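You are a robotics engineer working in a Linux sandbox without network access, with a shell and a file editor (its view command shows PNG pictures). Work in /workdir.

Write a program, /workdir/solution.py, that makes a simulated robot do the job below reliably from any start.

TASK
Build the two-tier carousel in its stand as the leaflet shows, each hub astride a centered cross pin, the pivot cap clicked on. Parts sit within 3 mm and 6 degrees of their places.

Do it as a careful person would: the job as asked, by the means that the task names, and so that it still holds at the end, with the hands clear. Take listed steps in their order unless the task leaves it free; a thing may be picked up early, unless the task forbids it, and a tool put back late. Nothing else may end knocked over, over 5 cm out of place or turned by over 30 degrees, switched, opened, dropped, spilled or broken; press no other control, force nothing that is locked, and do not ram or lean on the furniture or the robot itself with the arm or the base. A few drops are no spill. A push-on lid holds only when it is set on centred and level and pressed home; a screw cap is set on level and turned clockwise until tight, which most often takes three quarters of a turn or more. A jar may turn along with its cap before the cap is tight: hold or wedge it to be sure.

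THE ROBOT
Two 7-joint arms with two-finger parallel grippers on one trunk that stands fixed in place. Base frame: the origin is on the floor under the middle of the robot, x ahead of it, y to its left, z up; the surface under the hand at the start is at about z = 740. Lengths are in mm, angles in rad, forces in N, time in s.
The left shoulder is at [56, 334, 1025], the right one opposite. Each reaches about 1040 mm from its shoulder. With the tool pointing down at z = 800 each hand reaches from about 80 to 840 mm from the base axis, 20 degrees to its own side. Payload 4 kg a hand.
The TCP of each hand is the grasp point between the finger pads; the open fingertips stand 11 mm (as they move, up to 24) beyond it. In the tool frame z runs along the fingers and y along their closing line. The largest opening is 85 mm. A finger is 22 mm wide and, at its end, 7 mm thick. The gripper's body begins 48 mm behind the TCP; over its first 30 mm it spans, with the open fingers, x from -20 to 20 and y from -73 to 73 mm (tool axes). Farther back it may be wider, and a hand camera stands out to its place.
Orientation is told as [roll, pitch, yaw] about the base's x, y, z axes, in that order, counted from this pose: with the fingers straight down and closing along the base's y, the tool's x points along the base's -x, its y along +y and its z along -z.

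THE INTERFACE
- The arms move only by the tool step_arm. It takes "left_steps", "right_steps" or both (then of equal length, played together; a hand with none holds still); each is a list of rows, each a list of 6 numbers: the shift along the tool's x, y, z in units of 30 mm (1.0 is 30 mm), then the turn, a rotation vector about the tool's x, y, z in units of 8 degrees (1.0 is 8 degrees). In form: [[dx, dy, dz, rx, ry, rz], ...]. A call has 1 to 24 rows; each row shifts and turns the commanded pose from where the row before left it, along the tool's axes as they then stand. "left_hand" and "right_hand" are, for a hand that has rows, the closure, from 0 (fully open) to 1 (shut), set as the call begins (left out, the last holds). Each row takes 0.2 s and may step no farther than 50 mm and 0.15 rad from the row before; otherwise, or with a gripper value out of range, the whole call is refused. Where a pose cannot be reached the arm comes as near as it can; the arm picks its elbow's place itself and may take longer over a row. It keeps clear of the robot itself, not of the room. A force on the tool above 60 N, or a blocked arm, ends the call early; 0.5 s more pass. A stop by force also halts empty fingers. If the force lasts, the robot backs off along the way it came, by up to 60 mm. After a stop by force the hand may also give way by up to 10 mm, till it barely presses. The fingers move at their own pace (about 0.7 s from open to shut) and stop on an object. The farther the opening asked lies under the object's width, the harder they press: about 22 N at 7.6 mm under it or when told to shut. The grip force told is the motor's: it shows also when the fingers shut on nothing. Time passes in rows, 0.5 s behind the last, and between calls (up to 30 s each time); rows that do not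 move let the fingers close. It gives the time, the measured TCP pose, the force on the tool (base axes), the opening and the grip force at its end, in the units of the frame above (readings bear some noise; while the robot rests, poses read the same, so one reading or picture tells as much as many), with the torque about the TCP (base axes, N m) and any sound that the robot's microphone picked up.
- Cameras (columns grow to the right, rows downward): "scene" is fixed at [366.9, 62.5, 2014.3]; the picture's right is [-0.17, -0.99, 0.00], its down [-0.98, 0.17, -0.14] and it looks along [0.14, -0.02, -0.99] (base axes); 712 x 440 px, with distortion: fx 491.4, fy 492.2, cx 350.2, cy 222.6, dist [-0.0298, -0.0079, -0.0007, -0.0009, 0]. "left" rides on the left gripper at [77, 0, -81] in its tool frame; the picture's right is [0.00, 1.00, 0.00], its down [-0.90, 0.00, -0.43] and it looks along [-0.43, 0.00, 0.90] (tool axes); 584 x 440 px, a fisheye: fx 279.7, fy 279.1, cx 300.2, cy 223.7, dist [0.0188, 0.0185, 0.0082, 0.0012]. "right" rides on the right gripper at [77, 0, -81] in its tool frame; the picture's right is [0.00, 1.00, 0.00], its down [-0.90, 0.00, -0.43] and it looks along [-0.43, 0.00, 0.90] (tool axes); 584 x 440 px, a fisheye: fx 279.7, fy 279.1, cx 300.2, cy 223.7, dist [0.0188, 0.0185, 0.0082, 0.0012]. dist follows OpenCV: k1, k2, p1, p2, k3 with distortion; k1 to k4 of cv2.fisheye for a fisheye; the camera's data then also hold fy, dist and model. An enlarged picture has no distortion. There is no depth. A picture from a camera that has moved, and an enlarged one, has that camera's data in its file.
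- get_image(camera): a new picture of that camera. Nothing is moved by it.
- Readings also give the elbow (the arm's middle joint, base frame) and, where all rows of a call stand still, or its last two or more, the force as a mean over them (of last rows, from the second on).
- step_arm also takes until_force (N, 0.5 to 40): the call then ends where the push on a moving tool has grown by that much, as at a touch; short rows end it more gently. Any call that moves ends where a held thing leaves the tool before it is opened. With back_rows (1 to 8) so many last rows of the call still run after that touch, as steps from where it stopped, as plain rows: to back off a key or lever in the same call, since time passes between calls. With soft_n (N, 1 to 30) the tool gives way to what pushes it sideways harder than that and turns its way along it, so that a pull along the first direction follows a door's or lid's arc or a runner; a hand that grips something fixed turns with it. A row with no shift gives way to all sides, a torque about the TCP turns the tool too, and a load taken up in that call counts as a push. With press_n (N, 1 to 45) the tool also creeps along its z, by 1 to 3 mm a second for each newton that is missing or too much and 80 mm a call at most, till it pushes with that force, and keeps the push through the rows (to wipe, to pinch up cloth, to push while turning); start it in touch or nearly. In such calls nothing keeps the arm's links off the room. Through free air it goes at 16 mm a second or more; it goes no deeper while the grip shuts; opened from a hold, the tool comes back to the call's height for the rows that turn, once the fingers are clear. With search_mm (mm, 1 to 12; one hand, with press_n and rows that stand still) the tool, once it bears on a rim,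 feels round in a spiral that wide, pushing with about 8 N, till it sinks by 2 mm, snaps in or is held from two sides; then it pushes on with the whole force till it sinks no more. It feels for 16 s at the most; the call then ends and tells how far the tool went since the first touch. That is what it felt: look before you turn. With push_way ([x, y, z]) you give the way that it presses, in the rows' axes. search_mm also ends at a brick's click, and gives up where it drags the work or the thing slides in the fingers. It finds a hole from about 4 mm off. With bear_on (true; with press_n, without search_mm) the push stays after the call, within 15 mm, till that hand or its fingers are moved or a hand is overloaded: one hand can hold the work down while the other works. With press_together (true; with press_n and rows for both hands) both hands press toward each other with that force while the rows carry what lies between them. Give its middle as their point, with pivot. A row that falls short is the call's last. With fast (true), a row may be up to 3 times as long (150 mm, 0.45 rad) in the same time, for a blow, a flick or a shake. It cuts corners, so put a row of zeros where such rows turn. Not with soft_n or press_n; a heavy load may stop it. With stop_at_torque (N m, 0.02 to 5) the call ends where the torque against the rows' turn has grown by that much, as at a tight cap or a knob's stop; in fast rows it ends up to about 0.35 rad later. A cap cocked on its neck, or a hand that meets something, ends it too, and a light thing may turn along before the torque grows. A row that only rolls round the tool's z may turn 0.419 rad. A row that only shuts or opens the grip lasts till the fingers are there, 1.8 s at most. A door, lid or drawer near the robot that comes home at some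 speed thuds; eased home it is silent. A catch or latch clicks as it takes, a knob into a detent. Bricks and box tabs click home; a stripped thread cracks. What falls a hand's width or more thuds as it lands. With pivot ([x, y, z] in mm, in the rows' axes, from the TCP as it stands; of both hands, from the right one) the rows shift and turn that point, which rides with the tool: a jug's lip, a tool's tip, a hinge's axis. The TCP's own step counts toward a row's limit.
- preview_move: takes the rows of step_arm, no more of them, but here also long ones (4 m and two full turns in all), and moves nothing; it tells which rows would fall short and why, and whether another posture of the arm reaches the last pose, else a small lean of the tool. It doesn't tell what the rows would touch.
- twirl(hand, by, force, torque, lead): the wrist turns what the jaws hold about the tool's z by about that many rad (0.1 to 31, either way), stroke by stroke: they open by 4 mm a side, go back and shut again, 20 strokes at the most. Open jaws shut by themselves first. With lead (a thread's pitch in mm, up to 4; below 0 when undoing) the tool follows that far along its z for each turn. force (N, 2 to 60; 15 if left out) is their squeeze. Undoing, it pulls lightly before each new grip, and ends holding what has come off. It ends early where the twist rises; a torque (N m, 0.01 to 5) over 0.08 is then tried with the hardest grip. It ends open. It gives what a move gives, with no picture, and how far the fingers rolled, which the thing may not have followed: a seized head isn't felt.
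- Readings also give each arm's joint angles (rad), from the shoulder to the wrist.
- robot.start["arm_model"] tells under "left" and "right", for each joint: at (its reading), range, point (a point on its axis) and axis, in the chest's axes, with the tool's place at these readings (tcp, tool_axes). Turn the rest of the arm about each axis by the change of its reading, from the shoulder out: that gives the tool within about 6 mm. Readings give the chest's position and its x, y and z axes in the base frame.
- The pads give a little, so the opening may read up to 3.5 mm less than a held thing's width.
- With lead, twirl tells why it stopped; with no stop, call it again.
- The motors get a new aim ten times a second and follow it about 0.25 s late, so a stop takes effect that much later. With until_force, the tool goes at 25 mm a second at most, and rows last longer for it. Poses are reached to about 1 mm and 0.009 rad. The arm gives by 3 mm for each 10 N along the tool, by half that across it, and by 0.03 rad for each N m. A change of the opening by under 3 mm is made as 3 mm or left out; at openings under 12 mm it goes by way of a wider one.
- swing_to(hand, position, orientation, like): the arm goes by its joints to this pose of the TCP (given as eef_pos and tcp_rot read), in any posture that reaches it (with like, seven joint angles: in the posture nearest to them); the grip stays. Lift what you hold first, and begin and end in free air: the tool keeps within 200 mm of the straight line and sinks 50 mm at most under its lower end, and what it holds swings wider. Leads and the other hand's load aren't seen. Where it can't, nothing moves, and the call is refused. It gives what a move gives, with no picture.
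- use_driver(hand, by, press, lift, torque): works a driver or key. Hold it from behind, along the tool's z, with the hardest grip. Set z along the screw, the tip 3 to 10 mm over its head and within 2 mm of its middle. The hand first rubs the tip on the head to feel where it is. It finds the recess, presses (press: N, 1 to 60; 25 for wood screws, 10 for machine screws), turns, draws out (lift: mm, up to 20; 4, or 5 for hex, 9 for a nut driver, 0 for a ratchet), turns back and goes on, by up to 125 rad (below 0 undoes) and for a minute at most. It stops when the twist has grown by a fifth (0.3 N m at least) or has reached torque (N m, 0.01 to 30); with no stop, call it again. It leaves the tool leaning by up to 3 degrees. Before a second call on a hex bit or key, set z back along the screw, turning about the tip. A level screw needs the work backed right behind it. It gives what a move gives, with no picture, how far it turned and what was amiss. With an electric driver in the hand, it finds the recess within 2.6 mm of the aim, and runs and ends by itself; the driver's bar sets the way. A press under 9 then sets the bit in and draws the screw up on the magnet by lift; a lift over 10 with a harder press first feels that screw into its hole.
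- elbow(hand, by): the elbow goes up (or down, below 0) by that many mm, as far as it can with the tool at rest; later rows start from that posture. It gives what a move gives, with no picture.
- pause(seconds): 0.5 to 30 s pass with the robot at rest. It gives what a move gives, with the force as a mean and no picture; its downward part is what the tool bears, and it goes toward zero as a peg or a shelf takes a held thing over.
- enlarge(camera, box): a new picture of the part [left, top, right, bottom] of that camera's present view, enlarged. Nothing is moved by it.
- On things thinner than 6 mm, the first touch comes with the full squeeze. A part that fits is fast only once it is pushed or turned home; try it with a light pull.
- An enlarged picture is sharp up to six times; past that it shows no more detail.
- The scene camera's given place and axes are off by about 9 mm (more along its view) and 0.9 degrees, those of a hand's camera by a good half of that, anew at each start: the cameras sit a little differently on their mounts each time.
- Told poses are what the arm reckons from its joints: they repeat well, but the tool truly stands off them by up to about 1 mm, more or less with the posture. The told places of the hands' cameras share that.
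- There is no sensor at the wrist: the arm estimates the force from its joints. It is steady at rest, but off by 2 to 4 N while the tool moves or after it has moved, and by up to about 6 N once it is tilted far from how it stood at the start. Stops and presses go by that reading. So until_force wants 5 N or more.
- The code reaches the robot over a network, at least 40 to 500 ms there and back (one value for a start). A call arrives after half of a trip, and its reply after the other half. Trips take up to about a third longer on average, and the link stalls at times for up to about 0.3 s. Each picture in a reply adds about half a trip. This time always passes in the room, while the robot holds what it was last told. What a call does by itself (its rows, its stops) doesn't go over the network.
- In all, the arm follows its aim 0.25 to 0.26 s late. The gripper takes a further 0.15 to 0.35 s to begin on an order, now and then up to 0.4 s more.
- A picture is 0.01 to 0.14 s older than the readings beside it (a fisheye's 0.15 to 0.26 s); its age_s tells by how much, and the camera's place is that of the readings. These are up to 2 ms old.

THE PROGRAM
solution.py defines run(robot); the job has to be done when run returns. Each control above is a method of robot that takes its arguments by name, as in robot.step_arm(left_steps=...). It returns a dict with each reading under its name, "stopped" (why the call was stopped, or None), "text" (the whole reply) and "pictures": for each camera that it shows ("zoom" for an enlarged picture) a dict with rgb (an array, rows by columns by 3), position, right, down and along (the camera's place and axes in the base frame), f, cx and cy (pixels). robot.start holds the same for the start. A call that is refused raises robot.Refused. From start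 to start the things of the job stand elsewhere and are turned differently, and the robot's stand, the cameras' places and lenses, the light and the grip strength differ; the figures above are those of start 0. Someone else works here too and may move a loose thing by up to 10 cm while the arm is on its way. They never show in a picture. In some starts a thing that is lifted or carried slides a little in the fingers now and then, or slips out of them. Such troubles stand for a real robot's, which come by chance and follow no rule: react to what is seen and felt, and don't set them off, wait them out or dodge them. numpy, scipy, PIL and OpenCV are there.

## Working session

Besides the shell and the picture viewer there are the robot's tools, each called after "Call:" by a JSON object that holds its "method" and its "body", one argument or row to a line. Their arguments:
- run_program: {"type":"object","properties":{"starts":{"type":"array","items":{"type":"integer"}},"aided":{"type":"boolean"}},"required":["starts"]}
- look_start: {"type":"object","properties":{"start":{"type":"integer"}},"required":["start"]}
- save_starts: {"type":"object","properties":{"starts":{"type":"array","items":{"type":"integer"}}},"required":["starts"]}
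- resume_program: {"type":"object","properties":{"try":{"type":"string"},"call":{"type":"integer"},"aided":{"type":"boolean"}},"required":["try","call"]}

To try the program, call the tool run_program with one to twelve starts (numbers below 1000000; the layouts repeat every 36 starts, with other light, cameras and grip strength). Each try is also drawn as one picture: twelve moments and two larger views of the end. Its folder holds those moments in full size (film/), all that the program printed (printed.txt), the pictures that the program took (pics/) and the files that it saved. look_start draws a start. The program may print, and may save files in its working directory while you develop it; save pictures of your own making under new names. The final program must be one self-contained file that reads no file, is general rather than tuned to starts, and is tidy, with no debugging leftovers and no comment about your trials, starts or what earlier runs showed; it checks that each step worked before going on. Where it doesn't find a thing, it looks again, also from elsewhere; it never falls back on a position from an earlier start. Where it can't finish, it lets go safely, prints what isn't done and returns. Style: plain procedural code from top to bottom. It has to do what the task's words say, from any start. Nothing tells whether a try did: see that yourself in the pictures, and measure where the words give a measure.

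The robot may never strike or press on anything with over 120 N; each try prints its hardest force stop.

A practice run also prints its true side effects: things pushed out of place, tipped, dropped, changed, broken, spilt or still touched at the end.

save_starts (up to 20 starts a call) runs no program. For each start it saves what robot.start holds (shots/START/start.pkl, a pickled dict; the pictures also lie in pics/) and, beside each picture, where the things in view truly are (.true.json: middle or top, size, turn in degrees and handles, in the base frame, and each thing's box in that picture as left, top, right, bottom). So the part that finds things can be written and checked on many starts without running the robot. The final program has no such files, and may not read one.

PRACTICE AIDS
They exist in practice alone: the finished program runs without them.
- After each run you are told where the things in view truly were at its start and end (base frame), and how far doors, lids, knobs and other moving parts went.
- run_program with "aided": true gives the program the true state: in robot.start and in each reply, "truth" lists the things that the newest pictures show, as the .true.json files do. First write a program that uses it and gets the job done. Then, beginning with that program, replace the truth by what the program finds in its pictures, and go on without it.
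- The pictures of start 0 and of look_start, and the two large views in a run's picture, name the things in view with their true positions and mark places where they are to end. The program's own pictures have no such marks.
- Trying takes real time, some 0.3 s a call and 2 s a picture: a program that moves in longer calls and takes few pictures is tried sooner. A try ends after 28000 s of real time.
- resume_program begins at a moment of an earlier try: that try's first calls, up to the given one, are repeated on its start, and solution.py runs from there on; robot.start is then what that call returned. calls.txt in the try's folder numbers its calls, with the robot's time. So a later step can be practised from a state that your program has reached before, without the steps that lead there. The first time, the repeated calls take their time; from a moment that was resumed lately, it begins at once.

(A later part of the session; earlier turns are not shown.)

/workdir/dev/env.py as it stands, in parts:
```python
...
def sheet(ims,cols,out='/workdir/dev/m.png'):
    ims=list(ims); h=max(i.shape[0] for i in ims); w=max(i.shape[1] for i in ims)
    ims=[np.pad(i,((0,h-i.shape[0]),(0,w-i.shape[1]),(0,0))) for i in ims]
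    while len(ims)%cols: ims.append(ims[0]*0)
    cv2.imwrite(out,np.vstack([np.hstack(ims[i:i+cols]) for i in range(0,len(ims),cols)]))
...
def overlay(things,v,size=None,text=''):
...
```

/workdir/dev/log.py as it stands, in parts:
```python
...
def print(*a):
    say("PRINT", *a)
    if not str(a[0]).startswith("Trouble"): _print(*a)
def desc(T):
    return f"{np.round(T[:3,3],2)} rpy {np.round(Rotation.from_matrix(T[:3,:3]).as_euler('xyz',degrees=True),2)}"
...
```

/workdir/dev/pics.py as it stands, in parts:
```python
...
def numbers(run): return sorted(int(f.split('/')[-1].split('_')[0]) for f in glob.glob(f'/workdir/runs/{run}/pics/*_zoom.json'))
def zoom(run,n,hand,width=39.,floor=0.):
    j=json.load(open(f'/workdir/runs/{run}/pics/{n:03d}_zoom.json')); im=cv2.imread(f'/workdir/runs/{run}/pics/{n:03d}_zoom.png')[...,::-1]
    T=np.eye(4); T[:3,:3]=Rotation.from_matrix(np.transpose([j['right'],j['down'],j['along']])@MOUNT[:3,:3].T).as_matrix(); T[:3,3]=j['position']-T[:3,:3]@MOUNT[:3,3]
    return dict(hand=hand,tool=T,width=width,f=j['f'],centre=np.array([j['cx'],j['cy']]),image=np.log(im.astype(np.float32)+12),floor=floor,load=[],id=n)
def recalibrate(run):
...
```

```bash
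cd /workdir && sed -n 381,720p src/e_handle.py; cat src/f_run.py
```

```text
    if best[0] < 0.1 and twin != name and not job["upset"]:
        parts[name], parts[twin] = parts[twin], parts[name]
        second = choose(name)
        if second[0] > 2 * best[0]:
            best = second
        else:
            parts[name], parts[twin] = parts[twin], parts[name]
    merit, hand, options, liking, job["rough"] = best
    if not merit:
        raise Lost("neither hand can take the %s to its place" % name)
    park(other_hand(hand))
    grip(hand, jaw_room(kind))
    ways = [taking_way(name, grasp) for grasp in options]
    grasp = options[begin(hand, ways, liking, skip=[name], floor=floor_under(kind, parts[name]))]
    if not examine(name, close_up(hand, name)):
        raise Lost("the %s is not where it was" % name)
    return hand, grasp


def fetch(name):
    """Picks a loose part up. If it lies much otherwise than was thought, the grasp is chosen anew."""
    kind, expected = kind_of(name), parts[name]
    hand, grasp = hover(name)
    if np.any(np.abs(gap(expected, parts[name])) > [6, 6, 6, 0.15, 0.15, 0.15]):
        hand, grasp = hover(name)
    (point, radius), up = focus(kind, parts[name]), way_up(name, grasp)
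    try:
        for height in (30, 0):
            goal = shift(*height * up) @ parts[name] @ grasp
            if move(hand, goal, 5, until_force=7) if height else settle(hand, goal):
                raise Trouble("the fingers met something at the %s" % name)
            view, needed = look(hand, point, radius, floor_under(kind, parts[name])), SEEN if kind == "pole" else CLEARLY
            if bare_pin(name) is None and not measure(name, [view], [0.5, 0.5, 0.4, 0.003, 0.003, 0.005], levelled(name), needed):
                raise Lost("the %s is no longer under the fingers" % name)
        job.update(hand=hand, origin=parts[name], grasp=last_grasp(kind, grasp))
        take(hand, name, parts[name], grasp, width_of(kind))
    except Trouble:
        job["shunned"].append(aim[hand])
        grip(hand, jaw_room(kind))
        move(hand, shift(*HOVER * up) @ aim[hand])
        raise
    if move(hand, shift(*25 * up) @ aim[hand], 4, until_force=15):
        raise Trouble("the %s did not come up freely" % name)
    move(hand, farthest(hand, [shift(*HOVER * up * k / 3) @ aim[hand] for k in (1, 2, 3)]), 15)


def meetings(giver, first, second):
    """Poses of a part, over the table, at which two hands that hold it by these grasps come from above and from their own sides."""
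    random, side = session["random"], 1 if giver == "left" else -1
    poses = [shift(*random.uniform([380, -350, 900], [680, 350, 1250])) @ turn(*Rotation.random(random_state=random).as_rotvec())
             for _ in range(1500)]
    return [pose for pose in poses if all(side * sign * (pose @ grasp)[1, 2] < -0.2 and (pose @ grasp)[2, 2] < 0
                                          for grasp, sign in ((first, 1), (second, -1)))][:60]


def hand_over(giver):
    """Passes a part that was picked up toppled to the other hand, which takes it by a proper grasp."""
    name, taker = held[giver][0], other_hand(giver)
    kind, fingers = kind_of(name), gripper_shape(opening[giver])
    if not measure_load(giver, look(giver, *focus(kind, tool(giver) @ held[giver][1]))):
        raise Trouble("the %s is not seen in the hand" % name)
    first, room = inv(held[giver][1]), WIDTHS[kind] + 14
    options, merits = map(np.array, zip(*grasps(name)))
    merits *= [np.clip(distance(fingers, first, carry(grasp, skin(gripper_shape(room), 4))).min(), 0, 10) for grasp in options]
    merits *= placing_ease(taker, name, options) * toppled(kind, job["origin"])
    if not merits.any():
        raise Trouble("the other hand cannot take the %s over" % name)
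    choices = [(pose, options[k], merits[k]) for k in np.argsort(-merits)[:4] for pose in meetings(giver, first, options[k])]
    ways = [[pose @ shift(z=height) @ grasp for height in (90, 1.5)] for pose, grasp, _ in choices]
    liking = postures(taker, ways, room, HANDS)[1] * [merit * math.exp(-pose[2, 3] / 400) for pose, _, merit in choices]
    chosen = begin(giver, [[pose @ first, pose @ first @ shift(z=-70)] for pose, _, _ in choices], liking)
    grip(taker, room)
    begin(taker, [ways[chosen]], skip=HANDS)
    part, grasp, wide = tool(giver) @ held[giver][1], choices[chosen][1], jaw_room(kind)
    try:
        if move(taker, part @ shift(z=25) @ grasp, 5, until_force=8) or settle(taker, part @ shift(z=1.5) @ grasp):
            raise Trouble("the hands do not meet at the %s" % name)
        take(taker, name, part, grasp, WIDTHS[kind])
    except Trouble:
        grip(taker, room)
        move(taker, ways[chosen][0], 5, until_force=10)
        park(taker)
        raise
    del held[giver]
    job.update(hand=taker, grasp=last_grasp(kind, grasp), rough=0, origin=shift(*job["origin"][:2, 3], floor_under(kind, job["origin"])))
    grip(giver, wide)
    move(giver, aim[giver] @ shift(z=-70), 5, until_force=10)
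    park(giver)


def seat_of(name):
    base, seats, _ = site(name)
    return parts[base] @ seats[job["seat"]]


def target(hand, back):
    """The tool's pose while its load is still that far from its seat."""
    name, in_hand = held[hand]
    return withdrawn(kind_of(name), seat_of(name), in_hand, back)


def way_out(name):
    return outward(kind_of(name), seat_of(name), inv(job["grasp"]))


def still_out(hand, name):
    """How far a part, held or not, is from its seat."""
    pose = tool(hand) @ held[hand][1] if hand in held else parts[name]
    ends = [(-55, 0, 0), (55, 0, 0)] if kind_of(name) == "partition" else [(0, 0, 0)]
    return max((carry(pose, ends) - carry(seat_of(name), ends)) @ way_out(name))


def sight(hand, twice=False):
    """Looks at the held part and at what takes it, and refits both. A tray hides the pole till it is on it."""
    name, in_hand = held[hand]
    kind, (base, _, gates) = kind_of(name), site(name)
    hiding = kind == "tray" and still_out(hand, name) > gates[0] - 30
    height, radius = dict(pole=(0, 75), partition=(-10, 120), tray=(25, 65)).get(kind, (0, 55))
    point = carry(tool(hand) @ in_hand, (0, 0, height))
    views = stereo(hand, point, radius, orbit=kind == "tray") if twice and not hiding else [look(hand, point, radius)]
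    if not measure_load(hand, views[-1]) and kind != "partition":
        raise Trouble("the %s is not seen in the hand" % name)
    if not hiding:
        views = [dict(view, load=[(kind, view["tool"] @ held[hand][1])]) for view in views]
        thorough = twice and kind != "tray"
        if not measure(base, views, np.multiply(PLAY[kind_of(base)], 1 if thorough else 0.4)) and thorough:
            raise Trouble("the %s is not where it was" % base)


def line_up(hand, gate):
    """Lines the held part up by sight in front of a gate."""
    name = held[hand][0]
    if move(hand, target(hand, gate + 20), 5, until_force=10):
        raise Trouble("the %s sticks on its way in" % name)
    sight(hand, twice=gate == site(name)[2][0] or kind_of(name) == "tray")
    move(hand, target(hand, gate + 12))


def enter(hand, gate):
    """Feeds the held part through a gate; where it catches, it backs off, looks again and tries a little aside."""
    name = held[hand][0]
    kind, base = kind_of(name), site(name)[0]
    first_seen, twist = parts[base], dict(pole=0.05, partition=0.004).get(kind, 0.02)
    for number, (ahead, across, spin) in enumerate(sorted(TRIES, key=lambda step: kind == "pole" and any(step[:2]))):
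        in_hand = held[hand][1]
        closing = in_hand[1, :3]
        aside = shift(*ahead * np.cross(closing, (0, 0, 1)) + across * closing) @ turn(z=spin * twist)
        if not settle(hand, target(hand, gate + 2.5) @ in_hand @ aside @ inv(in_hand)):
            move(hand, target(hand, max(gate - 5.5, 0)) @ in_hand @ aside @ inv(in_hand), 1.2, until_force=7)
        sight(hand)
        if still_out(hand, name) < gate - 3.5:
            held[hand] = (name, held[hand][1] @ inv(aside))
            return
        move(hand, shift(*8 * way_out(name)) @ aim[hand], 4)
        displace(base, first_seen @ inv(parts[base]))
        if number == 1 and kind in ("pin", "partition"):
            witness(hand)
        line_up(hand, gate)
    raise Trouble("the %s does not go in" % name)


def present(hand):
    """Takes the held part to where it starts on its way in."""
    name, in_hand = held[hand]
    kind, (base, seats, gates) = kind_of(name), site(name)
    job["seat"] = begin(hand, [placing_way(kind, parts[base] @ seat, in_hand, gates) for seat in seats])


def feed(hand):
    """Takes the held part through each gate that is still ahead, feeds it in as far as it can be held, and lets it go."""
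    name = held[hand][0]
    kind, (base, _, gates) = kind_of(name), site(name)
    for gate in gates:
        if still_out(hand, name) > gate - 3.5:
            line_up(hand, gate)
            enter(hand, gate)
    short = max(0, (carry(seat_of(name), job["grasp"][:3, 3]) - target(hand, 0)[:3, 3]) @ way_out(name))
    if still_out(hand, name) > short + 10:
        move(hand, target(hand, short + 6), 5, until_force=10)
    move(hand, target(hand, short), 1.5, until_force=7)
    sight(hand)
    if still_out(hand, name) > short + dict(pole=28, tray=6, partition=12, collar=10, cap=6).get(kind, 2.5):
        raise Trouble("the %s does not go home" % name)
    release(hand)
    fitted[name] = base


def misfit(hand, name):
    """Stands back from a part that is let go at its place, and measures how far off its seat it is.

    It counts in mm along the way in, in twos of mm across it, where the seat guides the part, and in twos of degrees.
    """
    kind, (base, _, gates) = kind_of(name), site(name)
    grip(hand, jaw_room(kind))
    for back in (50, 75, 40):
        move(hand, backed_off(kind, parts[name] @ job["grasp"], back), 5, until_force=10)
        views = close_up(hand, name)
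        measure(base, views, PLAY[kind_of(base)])
        caught = [shift(*gate * way_out(name)) @ seat_of(name) for gate in gates if gate < 25]
        caught += [parts[name] @ shift(z=slid) for slid in (-8, -4, 4, 8) if kind == "pin"]
        caught += [seat_of(name) @ shift(z=11 * abs(end)) @ turn(y=0.2 * end) for end in (0, 1, -1) if kind == "partition"]
        if measure(name, views, [0.25 if kind == "partition" else 1, 1, 1.5, 0.012, 0.012, 0.015], elsewhere=caught):
            offset = gap(seat_of(name), parts[name]) * [0.5, 0.5, 1, 29, 29, 29]
            offset[2] = offset[2] if kind == "pin" else max(0, offset[2] - 0.7)
            return np.abs(offset).max()
    del fitted[name]
    raise Lost("the %s is not seen in its place" % name)


def regrasp(hand, name):
    """Takes a part anew that is part way in; a pin, by its end."""
    goal = parts[name] @ job["grasp"]
    if move(hand, backed_off(kind_of(name), goal, 6), 5, until_force=8) or settle(hand, goal):
        raise Trouble("the fingers met something at the %s" % name)
    take(hand, name, parts[name], job["grasp"], WIDTHS[kind_of(name)])


def withdraw(hand):
    """Draws the held part out of what takes it."""
    name = held[hand][0]
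    if "seat" in job:
        left = site(name)[2][0] + 22 - still_out(hand, name)
        if left > 2 and move(hand, shift(*left * way_out(name)) @ aim[hand], 5, until_force=15):
            raise Trouble("the %s does not come out again" % name)


def open_places(hand, kind):
    """Poses on the open table, on a hand's own side, in which the part in work lies as it did."""
    origin, middle = job["origin"], np.array([parts["socket"][0, 3], furniture[1][1][1, 3]])
    lying = shift(*-middle_of(kind, origin)[:2], TABLE_Z - lowest(kind, origin)) @ origin
    spots = level_grid(middle - (0, 560), middle + (260, 561), TABLE_Z + 10, 40).reshape(-1, 3)
    things = furniture + [(MODELS[kind_of(name)], pose) for name, pose in parts.items()]
    room = np.min([distance(shape, pose, spots + (0, 0, z)) for shape, pose in things for z in (0, 105)], 0)
    remote = norm(spots[:, :2] - arms[hand]["points"][1, :2] - (450, 0), axis=1)
    return [shift(*spots[k, :2]) @ spin @ lying for k in np.argsort(remote / 8 - np.minimum(room, 140))[:8] for spin in spins(8)]


def put_back(hand):
    """Sets the held part down where it was taken from or, if it lay awkwardly there, in the open."""
    name, in_hand = held[hand]
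    places = open_places(hand, kind_of(name)) if job["rough"] else [job["origin"]]
    job["origin"] = places[begin(hand, [[shift(z=z) @ place @ inv(in_hand) for z in (HOVER, 6)] for place in places], floor=TABLE_Z)]
    move(hand, shift(z=20) @ job["origin"] @ inv(in_hand), 5, until_force=7)
    measure_load(hand, look(hand, *focus(kind_of(name), tool(hand) @ in_hand)))
    move(hand, shift(z=0.5) @ job["origin"] @ inv(held[hand][1]), 3, until_force=7)
    release(hand)
    move(hand, shift(z=HOVER) @ aim[hand])


def recover():
    """After a mishap: gets the held part clear of the carousel, and looks again where the stand is."""
    hand = job.get("hand")
    if hand in held:
        withdraw(hand)
        if kind_of(held[hand][0]) == "partition" and not job["rough"]:
            witness(hand)
        else:
            with suppress(NoWay):
                put_back(hand)
    if job.pop("seat", None) is not None:
        refind_stand()


def is_lost(name, trouble):
    """Whether a part has to be searched for. One that slipped over its place, or over where it lay, is first looked for there."""
    if not isinstance(trouble, Slip):
        return isinstance(trouble, Lost)
    if "seat" in job:
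        parts[name], fitted[name] = parts[name] if kind_of(name) == "pin" else seat_of(name), site(name)[0]
    elif norm(parts[name][:2, 3] - job["origin"][:2, 3]) < 30:
        parts[name] = job["origin"]
    else:
        return True
    return False


def install(name):
    """Takes a part to its place and sees that it sits there. After a mishap it goes on from wherever the part then is."""
    job.clear()
    job.update(upset=False, rough=0, shunned=[])
    allowed, lost, troubles = 0.8 if kind_of(name) == "pin" else 2.2, False, []
    for _ in range(16):
        if lost:
            refind(name)
        try:
            lost = False
            if name not in fitted:
                recover()
                if not held:
                    fetch(name)
                if job["rough"]:
                    hand_over(job["hand"])
                present(job["hand"])
            elif misfit(job["hand"], name) < allowed:
                return
            else:
                allowed = min(3.0, allowed + 0.2)
                regrasp(job["hand"], name)
            feed(job["hand"])
        except Trouble as trouble:
            print("Trouble: %s." % trouble)
            job["upset"], lost = True, is_lost(name, trouble)
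            troubles.append(str(trouble))
            if troubles.count(troubles[-1]) > 5:
                break
    raise Trouble("the %s could not be fitted" % name)


def press_cap():
    """Presses the cap straight down with shut fingers, harder each time, till it clicks."""
    top = shift(*carry(parts["cap"], (0, 0, CAP_TOP + 35)))
    choices = list(product(spins(12), (0.0, 0.12, 0.25)))
    ways = [[top @ spin @ lean(tilt) @ shift(z=-fingertip(6))] for spin, tilt in choices]
    liking = np.array([1 - 2 * tilt for _, tilt in choices])
    hand = handier(ways, liking)
    above = ways[begin(hand, ways, liking)][0]
    grip(hand, 0)
    for force in (25, 35, 45):
        move(hand, shift(z=-31) @ above, 8, until_force=8)
        call("step_arm", **{hand + "_steps": [[0.0] * 6] * 8}, press_n=force, push_way=(-above[2, :3]).tolist())
        move(hand, shift(z=40) @ aim[hand])
        aim[hand] = tool(hand)
        if job["clicked"]:
            return
    raise Trouble("the cap does not click on")


def connect(robot):
    now.update(robot.start)
    session.update({"robot": robot, "at rest": True, "lenses": robot.start["pictures"]})
    for hand in HANDS:
        learn_arm(hand, robot.start)
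        aim[hand], opening[hand], mount_error[hand] = tool(hand), 85.0, np.zeros(6)
# ---------------------------------------------------------------- the job

STEPS = ["pole", "pin 1", "hub 1", "tray 1", "partition 1", "partition 2", "partition 3", "partition 4", "collar 1",
         "pin 2", "hub 2", "tray 2", "partition 5", "partition 6", "partition 7", "partition 8", "collar 2", "cap"]


def stand_clear():
    """Sets down what is still held, and takes both hands away."""
    for hand in HANDS:
        try:
            if hand in held:
                withdraw(hand)
                put_back(hand)
        except Trouble:
            if hand in held:
                move(hand, shift(z=-300) @ aim[hand], 5, until_force=7)
                release(hand)
                move(hand, aim[hand] @ shift(z=-50))
        try:
            park(hand)
        except Trouble as trouble:
            print("Trouble: %s." % trouble)


def run(robot):
    connect(robot)
    left = list(STEPS)
    try:
        survey()
        while left:
            install(left[0])
            left.pop(0)
        press_cap()
        print("The carousel is built.")
    except Trouble as trouble:
        print("Stopped: %s. Not done: %s." % (trouble, ", ".join(left + ["the cap's click"])))
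    stand_clear()
```

```bash
cd /workdir && cat dev/pics.py; echo ------; cat dev/t5.py; echo ------; cat dev/env.py; ls runs | tail -15; cat runs/035_start31/printed.txt 2>/dev/null || ls runs/035*
```

```text
"""views from the pictures of a run without logs"""
exec(open('/workdir/dev/env.py').read())
def numbers(run): return sorted(int(f.split('/')[-1].split('_')[0]) for f in glob.glob(f'/workdir/runs/{run}/pics/*_zoom.json'))
def zoom(run,n,hand,width=39.,floor=0.):
    j=json.load(open(f'/workdir/runs/{run}/pics/{n:03d}_zoom.json')); im=cv2.imread(f'/workdir/runs/{run}/pics/{n:03d}_zoom.png')[...,::-1]
    T=np.eye(4); T[:3,:3]=Rotation.from_matrix(np.transpose([j['right'],j['down'],j['along']])@MOUNT[:3,:3].T).as_matrix(); T[:3,3]=j['position']-T[:3,:3]@MOUNT[:3,3]
    return dict(hand=hand,tool=T,width=width,f=j['f'],centre=np.array([j['cx'],j['cy']]),image=np.log(im.astype(np.float32)+12),floor=floor,load=[],id=n)
def recalibrate(run):
    global begin,move,look
    offline(0); N=numbers(run); keep=begin,move,look
    try:
        mount_error.update(pickle.load(open(f'/workdir/runs/{run}/mount.pkl','rb'))); return
    except FileNotFoundError: pass
    for hand,first in (('left',3),('right',17)):
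        V=[zoom(run,n,hand,85.) for n in N[first:first+9]]; it=iter(V)
        spot=carry(V[1]['tool'],(0,0,95)); spot[2]=FOAM_Z
        begin=lambda *a,**k:0; move=lambda *a,**k:None; look=lambda *a,**k:next(it)
        print(hand,calibrate(hand,spot),mount_error[hand]*[1,1,1,57.3,57.3,57.3])
    begin,move,look=keep
    pickle.dump(dict(mount_error),open(f'/workdir/runs/{run}/mount.pkl','wb'))
------
exec(open('/workdir/dev/pics.py').read())
run='035_start31'; recalibrate(run); N=numbers(run)
V=[zoom(run,n,'left') for n in N[-75:]]
k=max(i for i,v in enumerate(V) if v['tool'][0,3]>600 and v['tool'][2,3]<830)
V=V[k:k+24]
for v in V: print(v['id'],desc(v['tool']),round(v['f']))
sheet([overlay([],v,320,str(v['id'])) for v in V],6)
run='035_start30'; recalibrate(run); N=numbers(run)
V=[zoom(run,n,'right') for n in N]
k=max(i for i,v in enumerate(V) if norm(v['tool'][:3,3]-(698,-480,785))<40)
V=V[k:k+18]
for v in V: print(v['id'],desc(v['tool']),round(v['f']))
sheet([overlay([],v,320,str(v['id'])) for v in V],6,'/workdir/dev/m2.png')
------
import glob,pickle,time,sys,json
for _f in sorted(glob.glob('/workdir/src/*.py')): exec(compile(open(_f).read(),_f,'exec'))
np.set_printoptions(suppress=True,precision=2,linewidth=170)
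def desc(T): return f"{np.round(T[:3,3],2)} rpy {np.round(Rotation.from_matrix(T[:3,:3]).as_euler('xyz',degrees=True),2)}"
def sheet(ims,cols,out='/workdir/dev/m.png'):
    ims=list(ims); h=max(i.shape[0] for i in ims); w=max(i.shape[1] for i in ims)
    ims=[np.pad(i,((0,h-i.shape[0]),(0,w-i.shape[1]),(0,0))) for i in ims]
    while len(ims)%cols: ims.append(ims[0]*0)
    cv2.imwrite(out,np.vstack([np.hstack(ims[i:i+cols]) for i in range(0,len(ims),cols)]))
def picture(v):
    return np.clip((np.exp(v['image'])-12)*(150/np.percentile(np.exp(v['image']),70)),0,255).astype(np.uint8)[...,::-1].copy()
def overlay(things,v,size=None,text=''):
    im=picture(v)
    for (kind,pose,others),col in zip(things,[(0,0,255),(0,255,0),(255,0,0),(0,255,255)]*9):
        runs=visible_edges(kind,pose,v,others)
        for run in project(v,runs)[0]:
            for p in run[1::4]: cv2.circle(im,tuple(int(round(c*8)) for c in p),9,col,-1,cv2.LINE_AA,3)
    im=im[::-1,::-1].copy()
    im=cv2.resize(im,(size,size),interpolation=cv2.INTER_AREA) if size else im
    cv2.putText(im,text,(3,12),0,0.42,(0,255,255),1)
    return im
def offline(n=0):
    s=pickle.load(open(f'/workdir/shots/{n}/start.pkl','rb')); now.update(s)
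    for h in HANDS: learn_arm(h,s); opening[h]=85; mount_error[h]=np.zeros(6)
    return s
def loadview(f):
    v=pickle.load(open(f,'rb')); v.setdefault('load',[]); v['image']=np.log(cv2.imdecode(v['image'],cv2.IMREAD_COLOR).astype(np.float32)+12); return v
def loadviews(run): return [loadview(f) for f in sorted(glob.glob(f'/workdir/runs/{run}/v0*.pkl'))]
def loadstate(f):
    s=pickle.load(open(f,'rb')); session.update(s['session'])
    for k in ("parts", "held", "aim", "opening", "arms", "mount_error"): globals()[k].clear(); globals()[k].update(s[k])
    furniture[:]=s['furniture']; fitted.clear(); fitted.update(s.get('fitted',{})); job.update(s.get('job',{}))
def loadfit(run,n,also=()):
    f=pickle.load(open(f'/workdir/runs/{run}/f{n:04d}.pkl','rb')); mount_error.update(f['mount'])
    vs=[dict(loadview(f'/workdir/runs/{run}/v{i:04d}.pkl'),floor=f['floor']) for i in f['ids']]
    if f['inhand']: vs=[dict(v,tool=np.eye(4),load=[]) for v in vs]
    f['views']=vs; return f
import re
def state(run,tag):
    loadstate(f'/workdir/runs/{run}/s_{tag}.pkl'); n=pickle.load(open(f'/workdir/runs/{run}/s_{tag}.pkl','rb'))['n']
    for l in open(f'/workdir/runs/{run}/log.txt'):
        m=re.match(r'\s+#(\d+) t\d+ \S+ (\w) .*q\[([^\]]*)\]',l)
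        if m and int(m[1])<=n:
            h={'r':'right','l':'left'}[m[2]]; now[h+'_joint angles']=np.array(m[3].split(),float)
    for h in HANDS:
        now[h+'_eef_pos']=aim[h][:3,3]; now[h+'_tcp_rot']=Rotation.from_matrix((aim[h]@lean(0))[:3,:3]).as_euler('xyz')
034_start116
034_start118
034_start121
035_start20
035_start21
035_start22
035_start23
035_start24
035_start25
035_start26
035_start27
035_start28
035_start29
035_start30
035_start31
Trouble: the pin 1 slipped out of the fingers.
Trouble: the hub 1 slipped out of the fingers.
Trouble: the partition 2 slipped out of the fingers.
Trouble: the partition 2 is not seen in its place.
Stopped: a partition is not to be found. Not done: partition 2, partition 3, partition 4, collar 1, pin 2, hub 2, tray 2, partition 5, partition 6, partition 7, partition 8, collar 2, cap, the cap's click.
```

```bash
cd /workdir && cat > dev/t5.py <<'EOF'
exec(open('/workdir/dev/pics.py').read())
run='035_start31'; recalibrate(run); N=numbers(run)
V=[zoom(run,n,'left') for n in N]
ks=[i for i,v in enumerate(V) if v['tool'][0,3]>600 and v['tool'][2,3]<830]
print(len(V),ks)
k=ks[-1]
V=V[k:k+24]
for v in V: print(v['id'],desc(v['tool']),round(v['f']))
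sheet([overlay([],v,320,str(v['id'])) for v in V],6)
EOF
python3 dev/t5.py; ls runs/035_start31; tail -5 runs/035_start31/calls.txt; ls runs/035_start31/film
```

```text
260 [38, 39, 63, 64, 67, 68, 81, 87, 111, 121]
569 [667.35 298.11 803.85] rpy [179.85  14.43   0.83] 411
583 [442.17   2.6  961.19] rpy [-179.96   13.     95.  ] 555
586 [382.56  -2.59 961.28] rpy [-179.95   12.99   95.  ] 564
593 [442.29   2.74 986.5 ] rpy [-179.95   12.51   95.05] 628
596 [382.08  -2.75 986.48] rpy [-179.95   12.5    95.05] 637
604 [442.     2.92 951.23] rpy [-179.95   12.53   95.06] 525
607 [382.73  -2.37 951.21] rpy [-179.97   12.51   95.05] 538
613 [412.98 211.18 945.33] rpy [-131.36   -0.11  179.98] 334
614 [412.98 211.19 945.33] rpy [-131.36   -0.11  179.99] 840
615 [412.98 211.18 945.33] rpy [-131.36   -0.11  179.98] 747
616 [412.98 211.18 945.33] rpy [-131.36   -0.11  179.98] 671
617 [412.98 211.18 945.33] rpy [-131.36   -0.11  179.98] 851
618 [412.98 211.18 945.33] rpy [-131.36   -0.11  179.98] 832
619 [412.98 211.18 945.33] rpy [-131.36   -0.11  179.98] 602
620 [412.98 211.18 945.33] rpy [-131.36   -0.11  179.98] 890
621 [412.98 211.18 945.33] rpy [-131.36   -0.11  179.98] 786
622 [412.98 211.18 945.33] rpy [-131.36   -0.11  179.98] 789
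626 [211.19  36.94 876.47] rpy [-168.6     0.05    0.13] 353
629 [210.79 -11.7  866.37] rpy [-168.62    0.05    0.14] 639
632 [211.38  86.58 885.99] rpy [-168.57    0.06    0.12] 648
638 [ 372.86  -89.   1040.44] rpy [-179.99   -0.04   -0.22] 334
639 [ 372.85  -89.   1040.35] rpy [-179.99   -0.04   -0.22] 1023
640 [ 372.96  -89.   1040.44] rpy [-179.99   -0.04   -0.22] 1049
641 [ 372.86  -89.   1040.44] rpy [-179.99   -0.04   -0.22] 1081
calls.txt
film
film.png
mount.pkl
pics
printed.txt
solution.py
762 1166.6 s swing_to
763 1170.5 s swing_to
764 1171.8 s pause
765 1172.2 s enlarge
766 1176.9 s swing_to
00_0s.png
01_37s.png
02_88s.png
03_128s.png
04_184s.png
05_283s.png
06_391s.png
07_594s.png
08_695s.png
09_818s.png
10_1014s.png
11_1177s.png
```

View /workdir/dev/m.png

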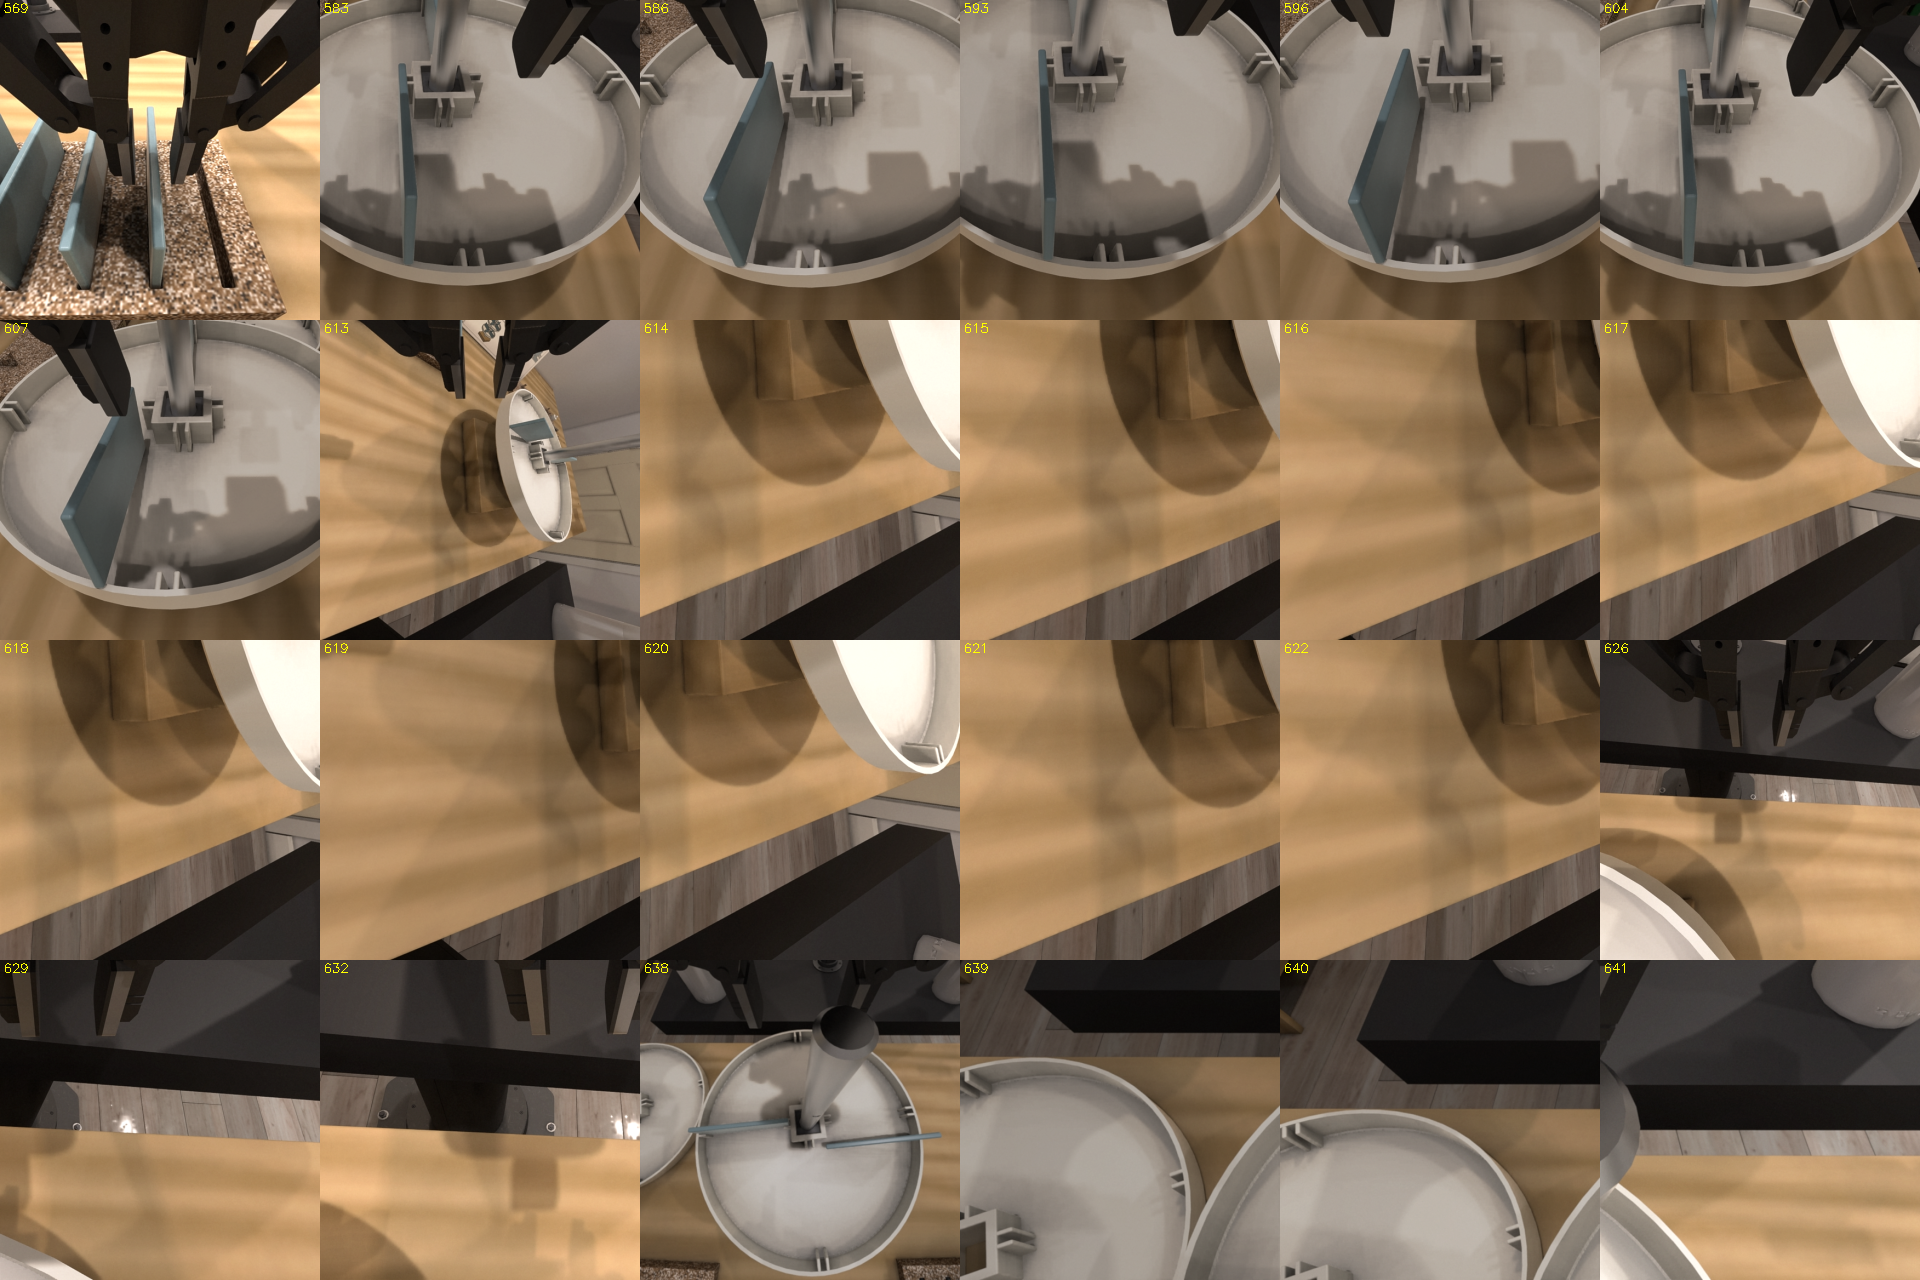

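```bash
cd /workdir && cat dev/r_all.py; echo -----; cat dev/log.py; echo -----; cat dev/build.py; cat dev/sub.py; cat > dev/t6.py <<'EOF'
exec(open('/workdir/dev/pics.py').read())
run='035_start30'; recalibrate(run); N=numbers(run)
V=[zoom(run,n,'right') for n in N]
ks=[i for i,v in enumerate(V) if norm(v['tool'][:3,3]-(698,-480,785))<40]
print(ks)
V=V[ks[-1]:ks[-1]+18]
for v in V: print(v['id'],desc(v['tool']),round(v['f']))
sheet([overlay([],v,320,str(v['id'])) for v in V],6,'/workdir/dev/m2.png')
EOF
python3 dev/t6.py
```

```text
_present2 = present
_R = np.random.default_rng(int(_time.time() * 1000) % 100000)
_PLAN = {"pin 1": 0.5, "hub 1": 0.5, "tray 1": 0.15, "partition 1": 0.5, "partition 3": 0.5, "collar 1": 1, "pin 2": 1, "hub 2": 1, "tray 2": 0.25,
         "partition 6": 0.6, "partition 8": 0.4, "collar 2": 0.6, "cap": 1.6}
def present(hand):
    name, in_hand = held[hand]
    go = _R.uniform() < _PLAN.get(name, 0); _PLAN[name] = _PLAN.get(name, 0) - 1
    if _DEV.get("t0"):
        _print("   back in hand after", _DEV["n"] - _DEV.pop("t0"), "calls from", _DEV.get("where"))
    if not go: return _present2(hand)
    kind, (base, seats, gates) = kind_of(name), site(name)
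    q, ease = postures(hand, [placing_way(kind, parts[base] @ seat, in_hand, gates) for seat in seats], opening[hand])
    path = route(hand, q[np.argmax(ease)])
    if not len(path): return _present2(hand)
    share = _R.uniform(0.08, 0.5) * (len(path) - 1); k = int(share)
    for node in path[1:k + 1]: swing(hand, node)
    swing(hand, path[k] + (share - k) * (path[k + 1] - path[k]))
    way = unit(gap(tool(hand), forward(hand, path[k + 1])[0][0])[:3])
    held.pop(hand); parts[name] = tool(hand) @ in_hand; opening[hand] = jaw_room(kind)
    say("DROP", name, desc(parts[name])); _print("DROP", name, np.round(parts[name][:3, 3]))
    call("step_arm", **{hand + "_steps": [[*(way * 0.4), 0, 0, 0]] * 4, hand + "_hand": 1 - opening[hand] / 85}); aim[hand] = tool(hand)
    _DEV["t0"] = _DEV["n"]; _DEV["where"] = None
    raise Slip("the %s slipped (induced)" % name)
_refind2 = refind
def refind(name):
    _refind2(name)
    _DEV["where"] = (np.round(parts[name][:3, 3]).tolist(), round(math.degrees(math.acos(min(1, parts[name][2, 2])))))
_confirm = confirm
def confirm(name, poses):
    say(">> confirm", name, len(poses), desc(poses[0])); r = _confirm(name, poses); say("   confirmed", r); return r
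def run(robot):
    connect(robot); survey(); left = list(STEPS)
    while left:
        name = left.pop(0); kind = kind_of(name)
        try: install(name)
        except Trouble as t:
            _print("FAILED", name, t, _DEV.get("where")); _DEV.pop("t0", None); job.pop("seat", None); stand_clear(); fitted.pop(name, None)
            twin = kind + " 2"
            if name in ("pin 1", "hub 1", "tray 1") and twin in parts:
                parts[name] = parts.pop(twin); left = [name] + [n for n in left if STEPS.index(n) < 9 or n == "cap"]
            elif kind in ("pin", "hub", "tray"): left = ["cap"]
            elif kind == "pole": return
    stand_clear()
-----
import pickle as _pickle, time as _time
np.set_printoptions(suppress=True, precision=2, linewidth=170)
_LOG = open("log.txt", "a")
_DEV = dict(n=0, views=0, fits=0)
def say(*a):
    _LOG.write(" ".join(map(str, a)) + "\n"); _LOG.flush()
_print = print
def print(*a):
    say("PRINT", *a)
    if not str(a[0]).startswith("Trouble"): _print(*a)
def desc(T):
    return f"{np.round(T[:3,3],2)} rpy {np.round(Rotation.from_matrix(T[:3,:3]).as_euler('xyz',degrees=True),2)}"
_call = call
def call(control, **a):
    try: r = _call(control, **a)
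    except session["robot"].Refused as e:
        say("  REFUSED", control, e); _DEV["n"] += 1; raise
    except Slip as e:
        _DEV["n"] += 1; say(f"  #{_DEV['n']} t{now['time']:.0f} SLIP in {control}", e, desc(parts[str(e).split(" slipped")[0][4:]]), now["text"].splitlines()[-1][:150]); raise
    _DEV["n"] += 1
    if control == "swing_to" and np.abs(joints(a["hand"]) - a["like"]).max() > 0.3: say("  POSTURE DIFFERS", np.array(a["like"]))
    h = a.get("hand") or a.get("camera") or ("left" if "left_steps" in a else "right" if "right_steps" in a else _DEV.get("h", "right")); _DEV["h"] = h
    o = {k: v for k, v in a.items() if k not in ("hand", "camera", "position", "orientation", "like", h + "_steps", "seconds")}
    if control == "pause": say(f"  #{_DEV['n']} pause miss", gap(aim[h], tool(h)) * [1,1,1,57.3,57.3,57.3], "F", now[h+'_force'])
    elif control != "enlarge":
        say(f"  #{_DEV['n']} t{now['time']:.0f} {control[:5]} {h[0]} n{len(a.get(h + '_steps', []))} {o or ''} p{now[h+'_eef_pos']} F{now[h+'_force']} M{now[h+'_moment']} w{now[h+'_width']} q{np.round(joints(h),2)}", r or "", now.get("sound", "") or "")
        pass
    extra = [l for l in now["text"].splitlines() if not l.startswith(("left_", "right_", "chest", "time", "stopped in row", "left joints", "right joints"))]
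    if extra and control not in ("enlarge", "get_image"): say("     text:", " | ".join(extra))
    return r
def pack(v):
    return dict(v, image=cv2.imencode(".png", np.round(np.exp(v["image"]) - 12).astype(np.uint8))[1])
_look = look
def look(*a, **k):
    v = _look(*a, **k); v["id"] = _DEV["n"]
    _pickle.dump(pack(v), open(f"v{v['id']:04d}.pkl", "wb"))
    return v
def snapshot(tag):
    _pickle.dump(dict(n=_DEV["n"], parts=parts, held=held, fitted=fitted, job=job, aim=aim, opening=opening, arms=arms, furniture=furniture, mount_error=mount_error,
                      session={k: v for k, v in session.items() if k != "robot"}), open(f"s_{tag}.pkl", "wb"))
    say("SNAPSHOT", tag, "call", _DEV["n"])
def restore(robot, path):
    s = _pickle.load(open(path, "rb")); _DEV["n"] = s["n"]; now.update(robot.start); session.update(s["session"], robot=robot)
    fitted.update(s.get("fitted", {})); job.update(s.get("job", {}))
    for k in ("parts", "held", "aim", "opening", "arms", "mount_error"): globals()[k].update(s[k])
    furniture[:] = s["furniture"]
_fit = refit
def refit(kind, guess, views, spread, basis=None, others=()):
    t = _time.time(); pose, support = _fit(kind, guess, views, spread, basis, others)
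    if _DEV.get("fitlog", True):
        _DEV["fits"] += 1; ids = [v.get("id") for v in views]; inhand = np.allclose(views[0]["tool"], np.eye(4))
        b = guess if basis is None else basis
        say(f"   fit{_DEV['fits']} {kind}{' INHAND' if inhand else ''} v{ids} s={support:.2f} d={np.round(gap(b, pose @ inv(guess) @ b) * [1,1,1,57.3,57.3,57.3], 2)} {desc(pose)} {_time.time()-t:.1f}s")
        _pickle.dump(dict(kind=kind, guess=guess, pose=pose, ids=ids, spread=spread, basis=basis, others=others, inhand=inhand, support=support, floor=views[0]["floor"], mount=dict(mount_error)), open(f"f{_DEV['fits']:04d}.pkl", "wb"))
    return pose, support
_survey = survey
def survey():
    _DEV["fitlog"] = False; t = _time.time(); _survey(); _DEV["fitlog"] = True
    say("survey took", round(_time.time() - t), "mount", {h: np.round(m * [1,1,1,57.3,57.3,57.3], 2) for h, m in mount_error.items()})
    for n, p in parts.items(): say("   ", n, desc(p))
    snapshot("survey")

def _traced(f):
    def g(*a, **k):
        say(">>", f.__name__, *[x for x in a if isinstance(x, (str, float))])
        try: r = f(*a, **k)
        except Trouble as e:
            if not hasattr(e, "told"): say("TROUBLE in", f.__name__, e); e.told = 1; _DEV["tr"] = _DEV.get("tr", 0) + 1; snapshot("trouble%d" % _DEV["tr"])
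            raise
        if f.__name__ == "misfit": say("RESULT", a[1], round(r, 2), gap(seat_of(a[1]), parts[a[1]]) * [1, 1, 1, 57.3, 57.3, 57.3])
        if f.__name__ == "refind": say("REFOUND", a[0], desc(parts[a[0]]))
        if f.__name__ == "fetch": snapshot(a[0].replace(" ", "") + "_held")
        return r
    return g
for _n in "hover search fetch hand_over present enter feed misfit regrasp withdraw put_back refind refind_stand witness recover press_cap".split(): globals()[_n] = _traced(globals()[_n])
_install = install
def install(name):
    say("=====", name); _install(name); snapshot(name.replace(" ", ""))
_sightings = sightings
def sightings(kinds, resting, *a):
    r = _sightings(kinds, resting, *a)
    say("  sightings", kinds, round(resting[2, 3]), "tilt", round(math.degrees(math.acos(resting[2, 2]))), [(np.round(f[kinds[0]][0][:2, 3]).tolist(), round(clearness(f), 2)) for f in r]); return r
_trace = trace
def trace(name, views):
    r = _trace(name, views); say("  trace", r, desc(parts[name])); return r
-----
"""build.py [devscript]: concatenates src/*.py (+ dev logging + a dev script) into solution.py"""
import sys,glob
s="\n\n".join(open(f).read().rstrip("\n")+"\n" for f in sorted(glob.glob('/workdir/src/*.py')))
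if len(sys.argv)>1:
    s+="\n\n"+open('/workdir/dev/log.py').read()
    for f in sys.argv[1:]:
        if f!='log': s+="\n\n"+open(f).read()
open('/workdir/solution.py','w').write(s)
compile(s,'solution.py','exec')
def sub(f,a,b):
    f='/workdir/src/'+dict(a='a_base',b='b_vision',c='c_arms',d='d_find',e='e_handle',f='f_run')[f]+'.py'
    s=open(f).read(); assert s.count(a)==1,(f,a,s.count(a)); open(f,'w').write(s.replace(a,b))
def swap(f,first,upto,new):
    f='/workdir/src/'+dict(a='a_base',b='b_vision',c='c_arms',d='d_find',e='e_handle',f='f_run')[f]+'.py'
    s=open(f).read(); assert s.count(first)==1,(first,s.count(first)); a=s.index(first); b=s.index(upto,a+1) if upto else len(s); open(f,'w').write(s[:a]+new+s[b:])
left True [-1.57 -2.32  5.12 -0.23  0.87 -0.32]
right True [-4.3  -3.59 -4.08 -0.12 -0.46 -0.13]
[137, 138]
672 [ 698.49 -464.94  791.75] rpy [179.91  42.22  89.06] 734
683 [462.68 -39.22 991.4 ] rpy [179.91  42.09 122.68] 621
686 [412.49 -72.21 991.81] rpy [179.92  42.09 122.7 ] 604
692 [451.49 -76.73 991.65] rpy [179.91  42.16 122.69] 633
696 [459.51 -90.6  991.51] rpy [179.91  42.09 122.7 ] 629
701 [ 454.58  -27.83 1029.67] rpy [-179.86   41.61  122.88] 1153
704 [ 404.29  -59.73 1029.67] rpy [-179.84   41.61  122.9 ] 1141
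713 [459.84 -89.19 992.03] rpy [179.95  42.1  122.75] 744
718 [ 466.48  -45.52 1029.41] rpy [179.85  42.25 122.76] 1150
722 [ 415.98  -77.82 1029.24] rpy [179.87  42.26 122.77] 1150
729 [ 657.39 -265.3   857.82] rpy [179.98  41.89 -90.78] 827
732 [ 717.19 -265.9   857.43] rpy [-180.     41.9   -90.76] 816
736 [ 687.99 -265.8   832.14] rpy [179.98  41.9  -90.78] 802
739 [ 688.1  -265.31  801.81] rpy [180.    41.89 -90.77] 720
749 [ 501.29  -98.06 1136.87] rpy [-179.85   41.92  122.99] 647
752 [ 451.16 -130.88 1136.9 ] rpy [-179.8    41.93  123.01] 638
759 [ 475.48 -114.06 1111.7 ] rpy [-180.     42.3   122.92] 672
762 [ 475.36 -114.18 1040.6 ] rpy [-179.98   42.3   122.92] 673
```

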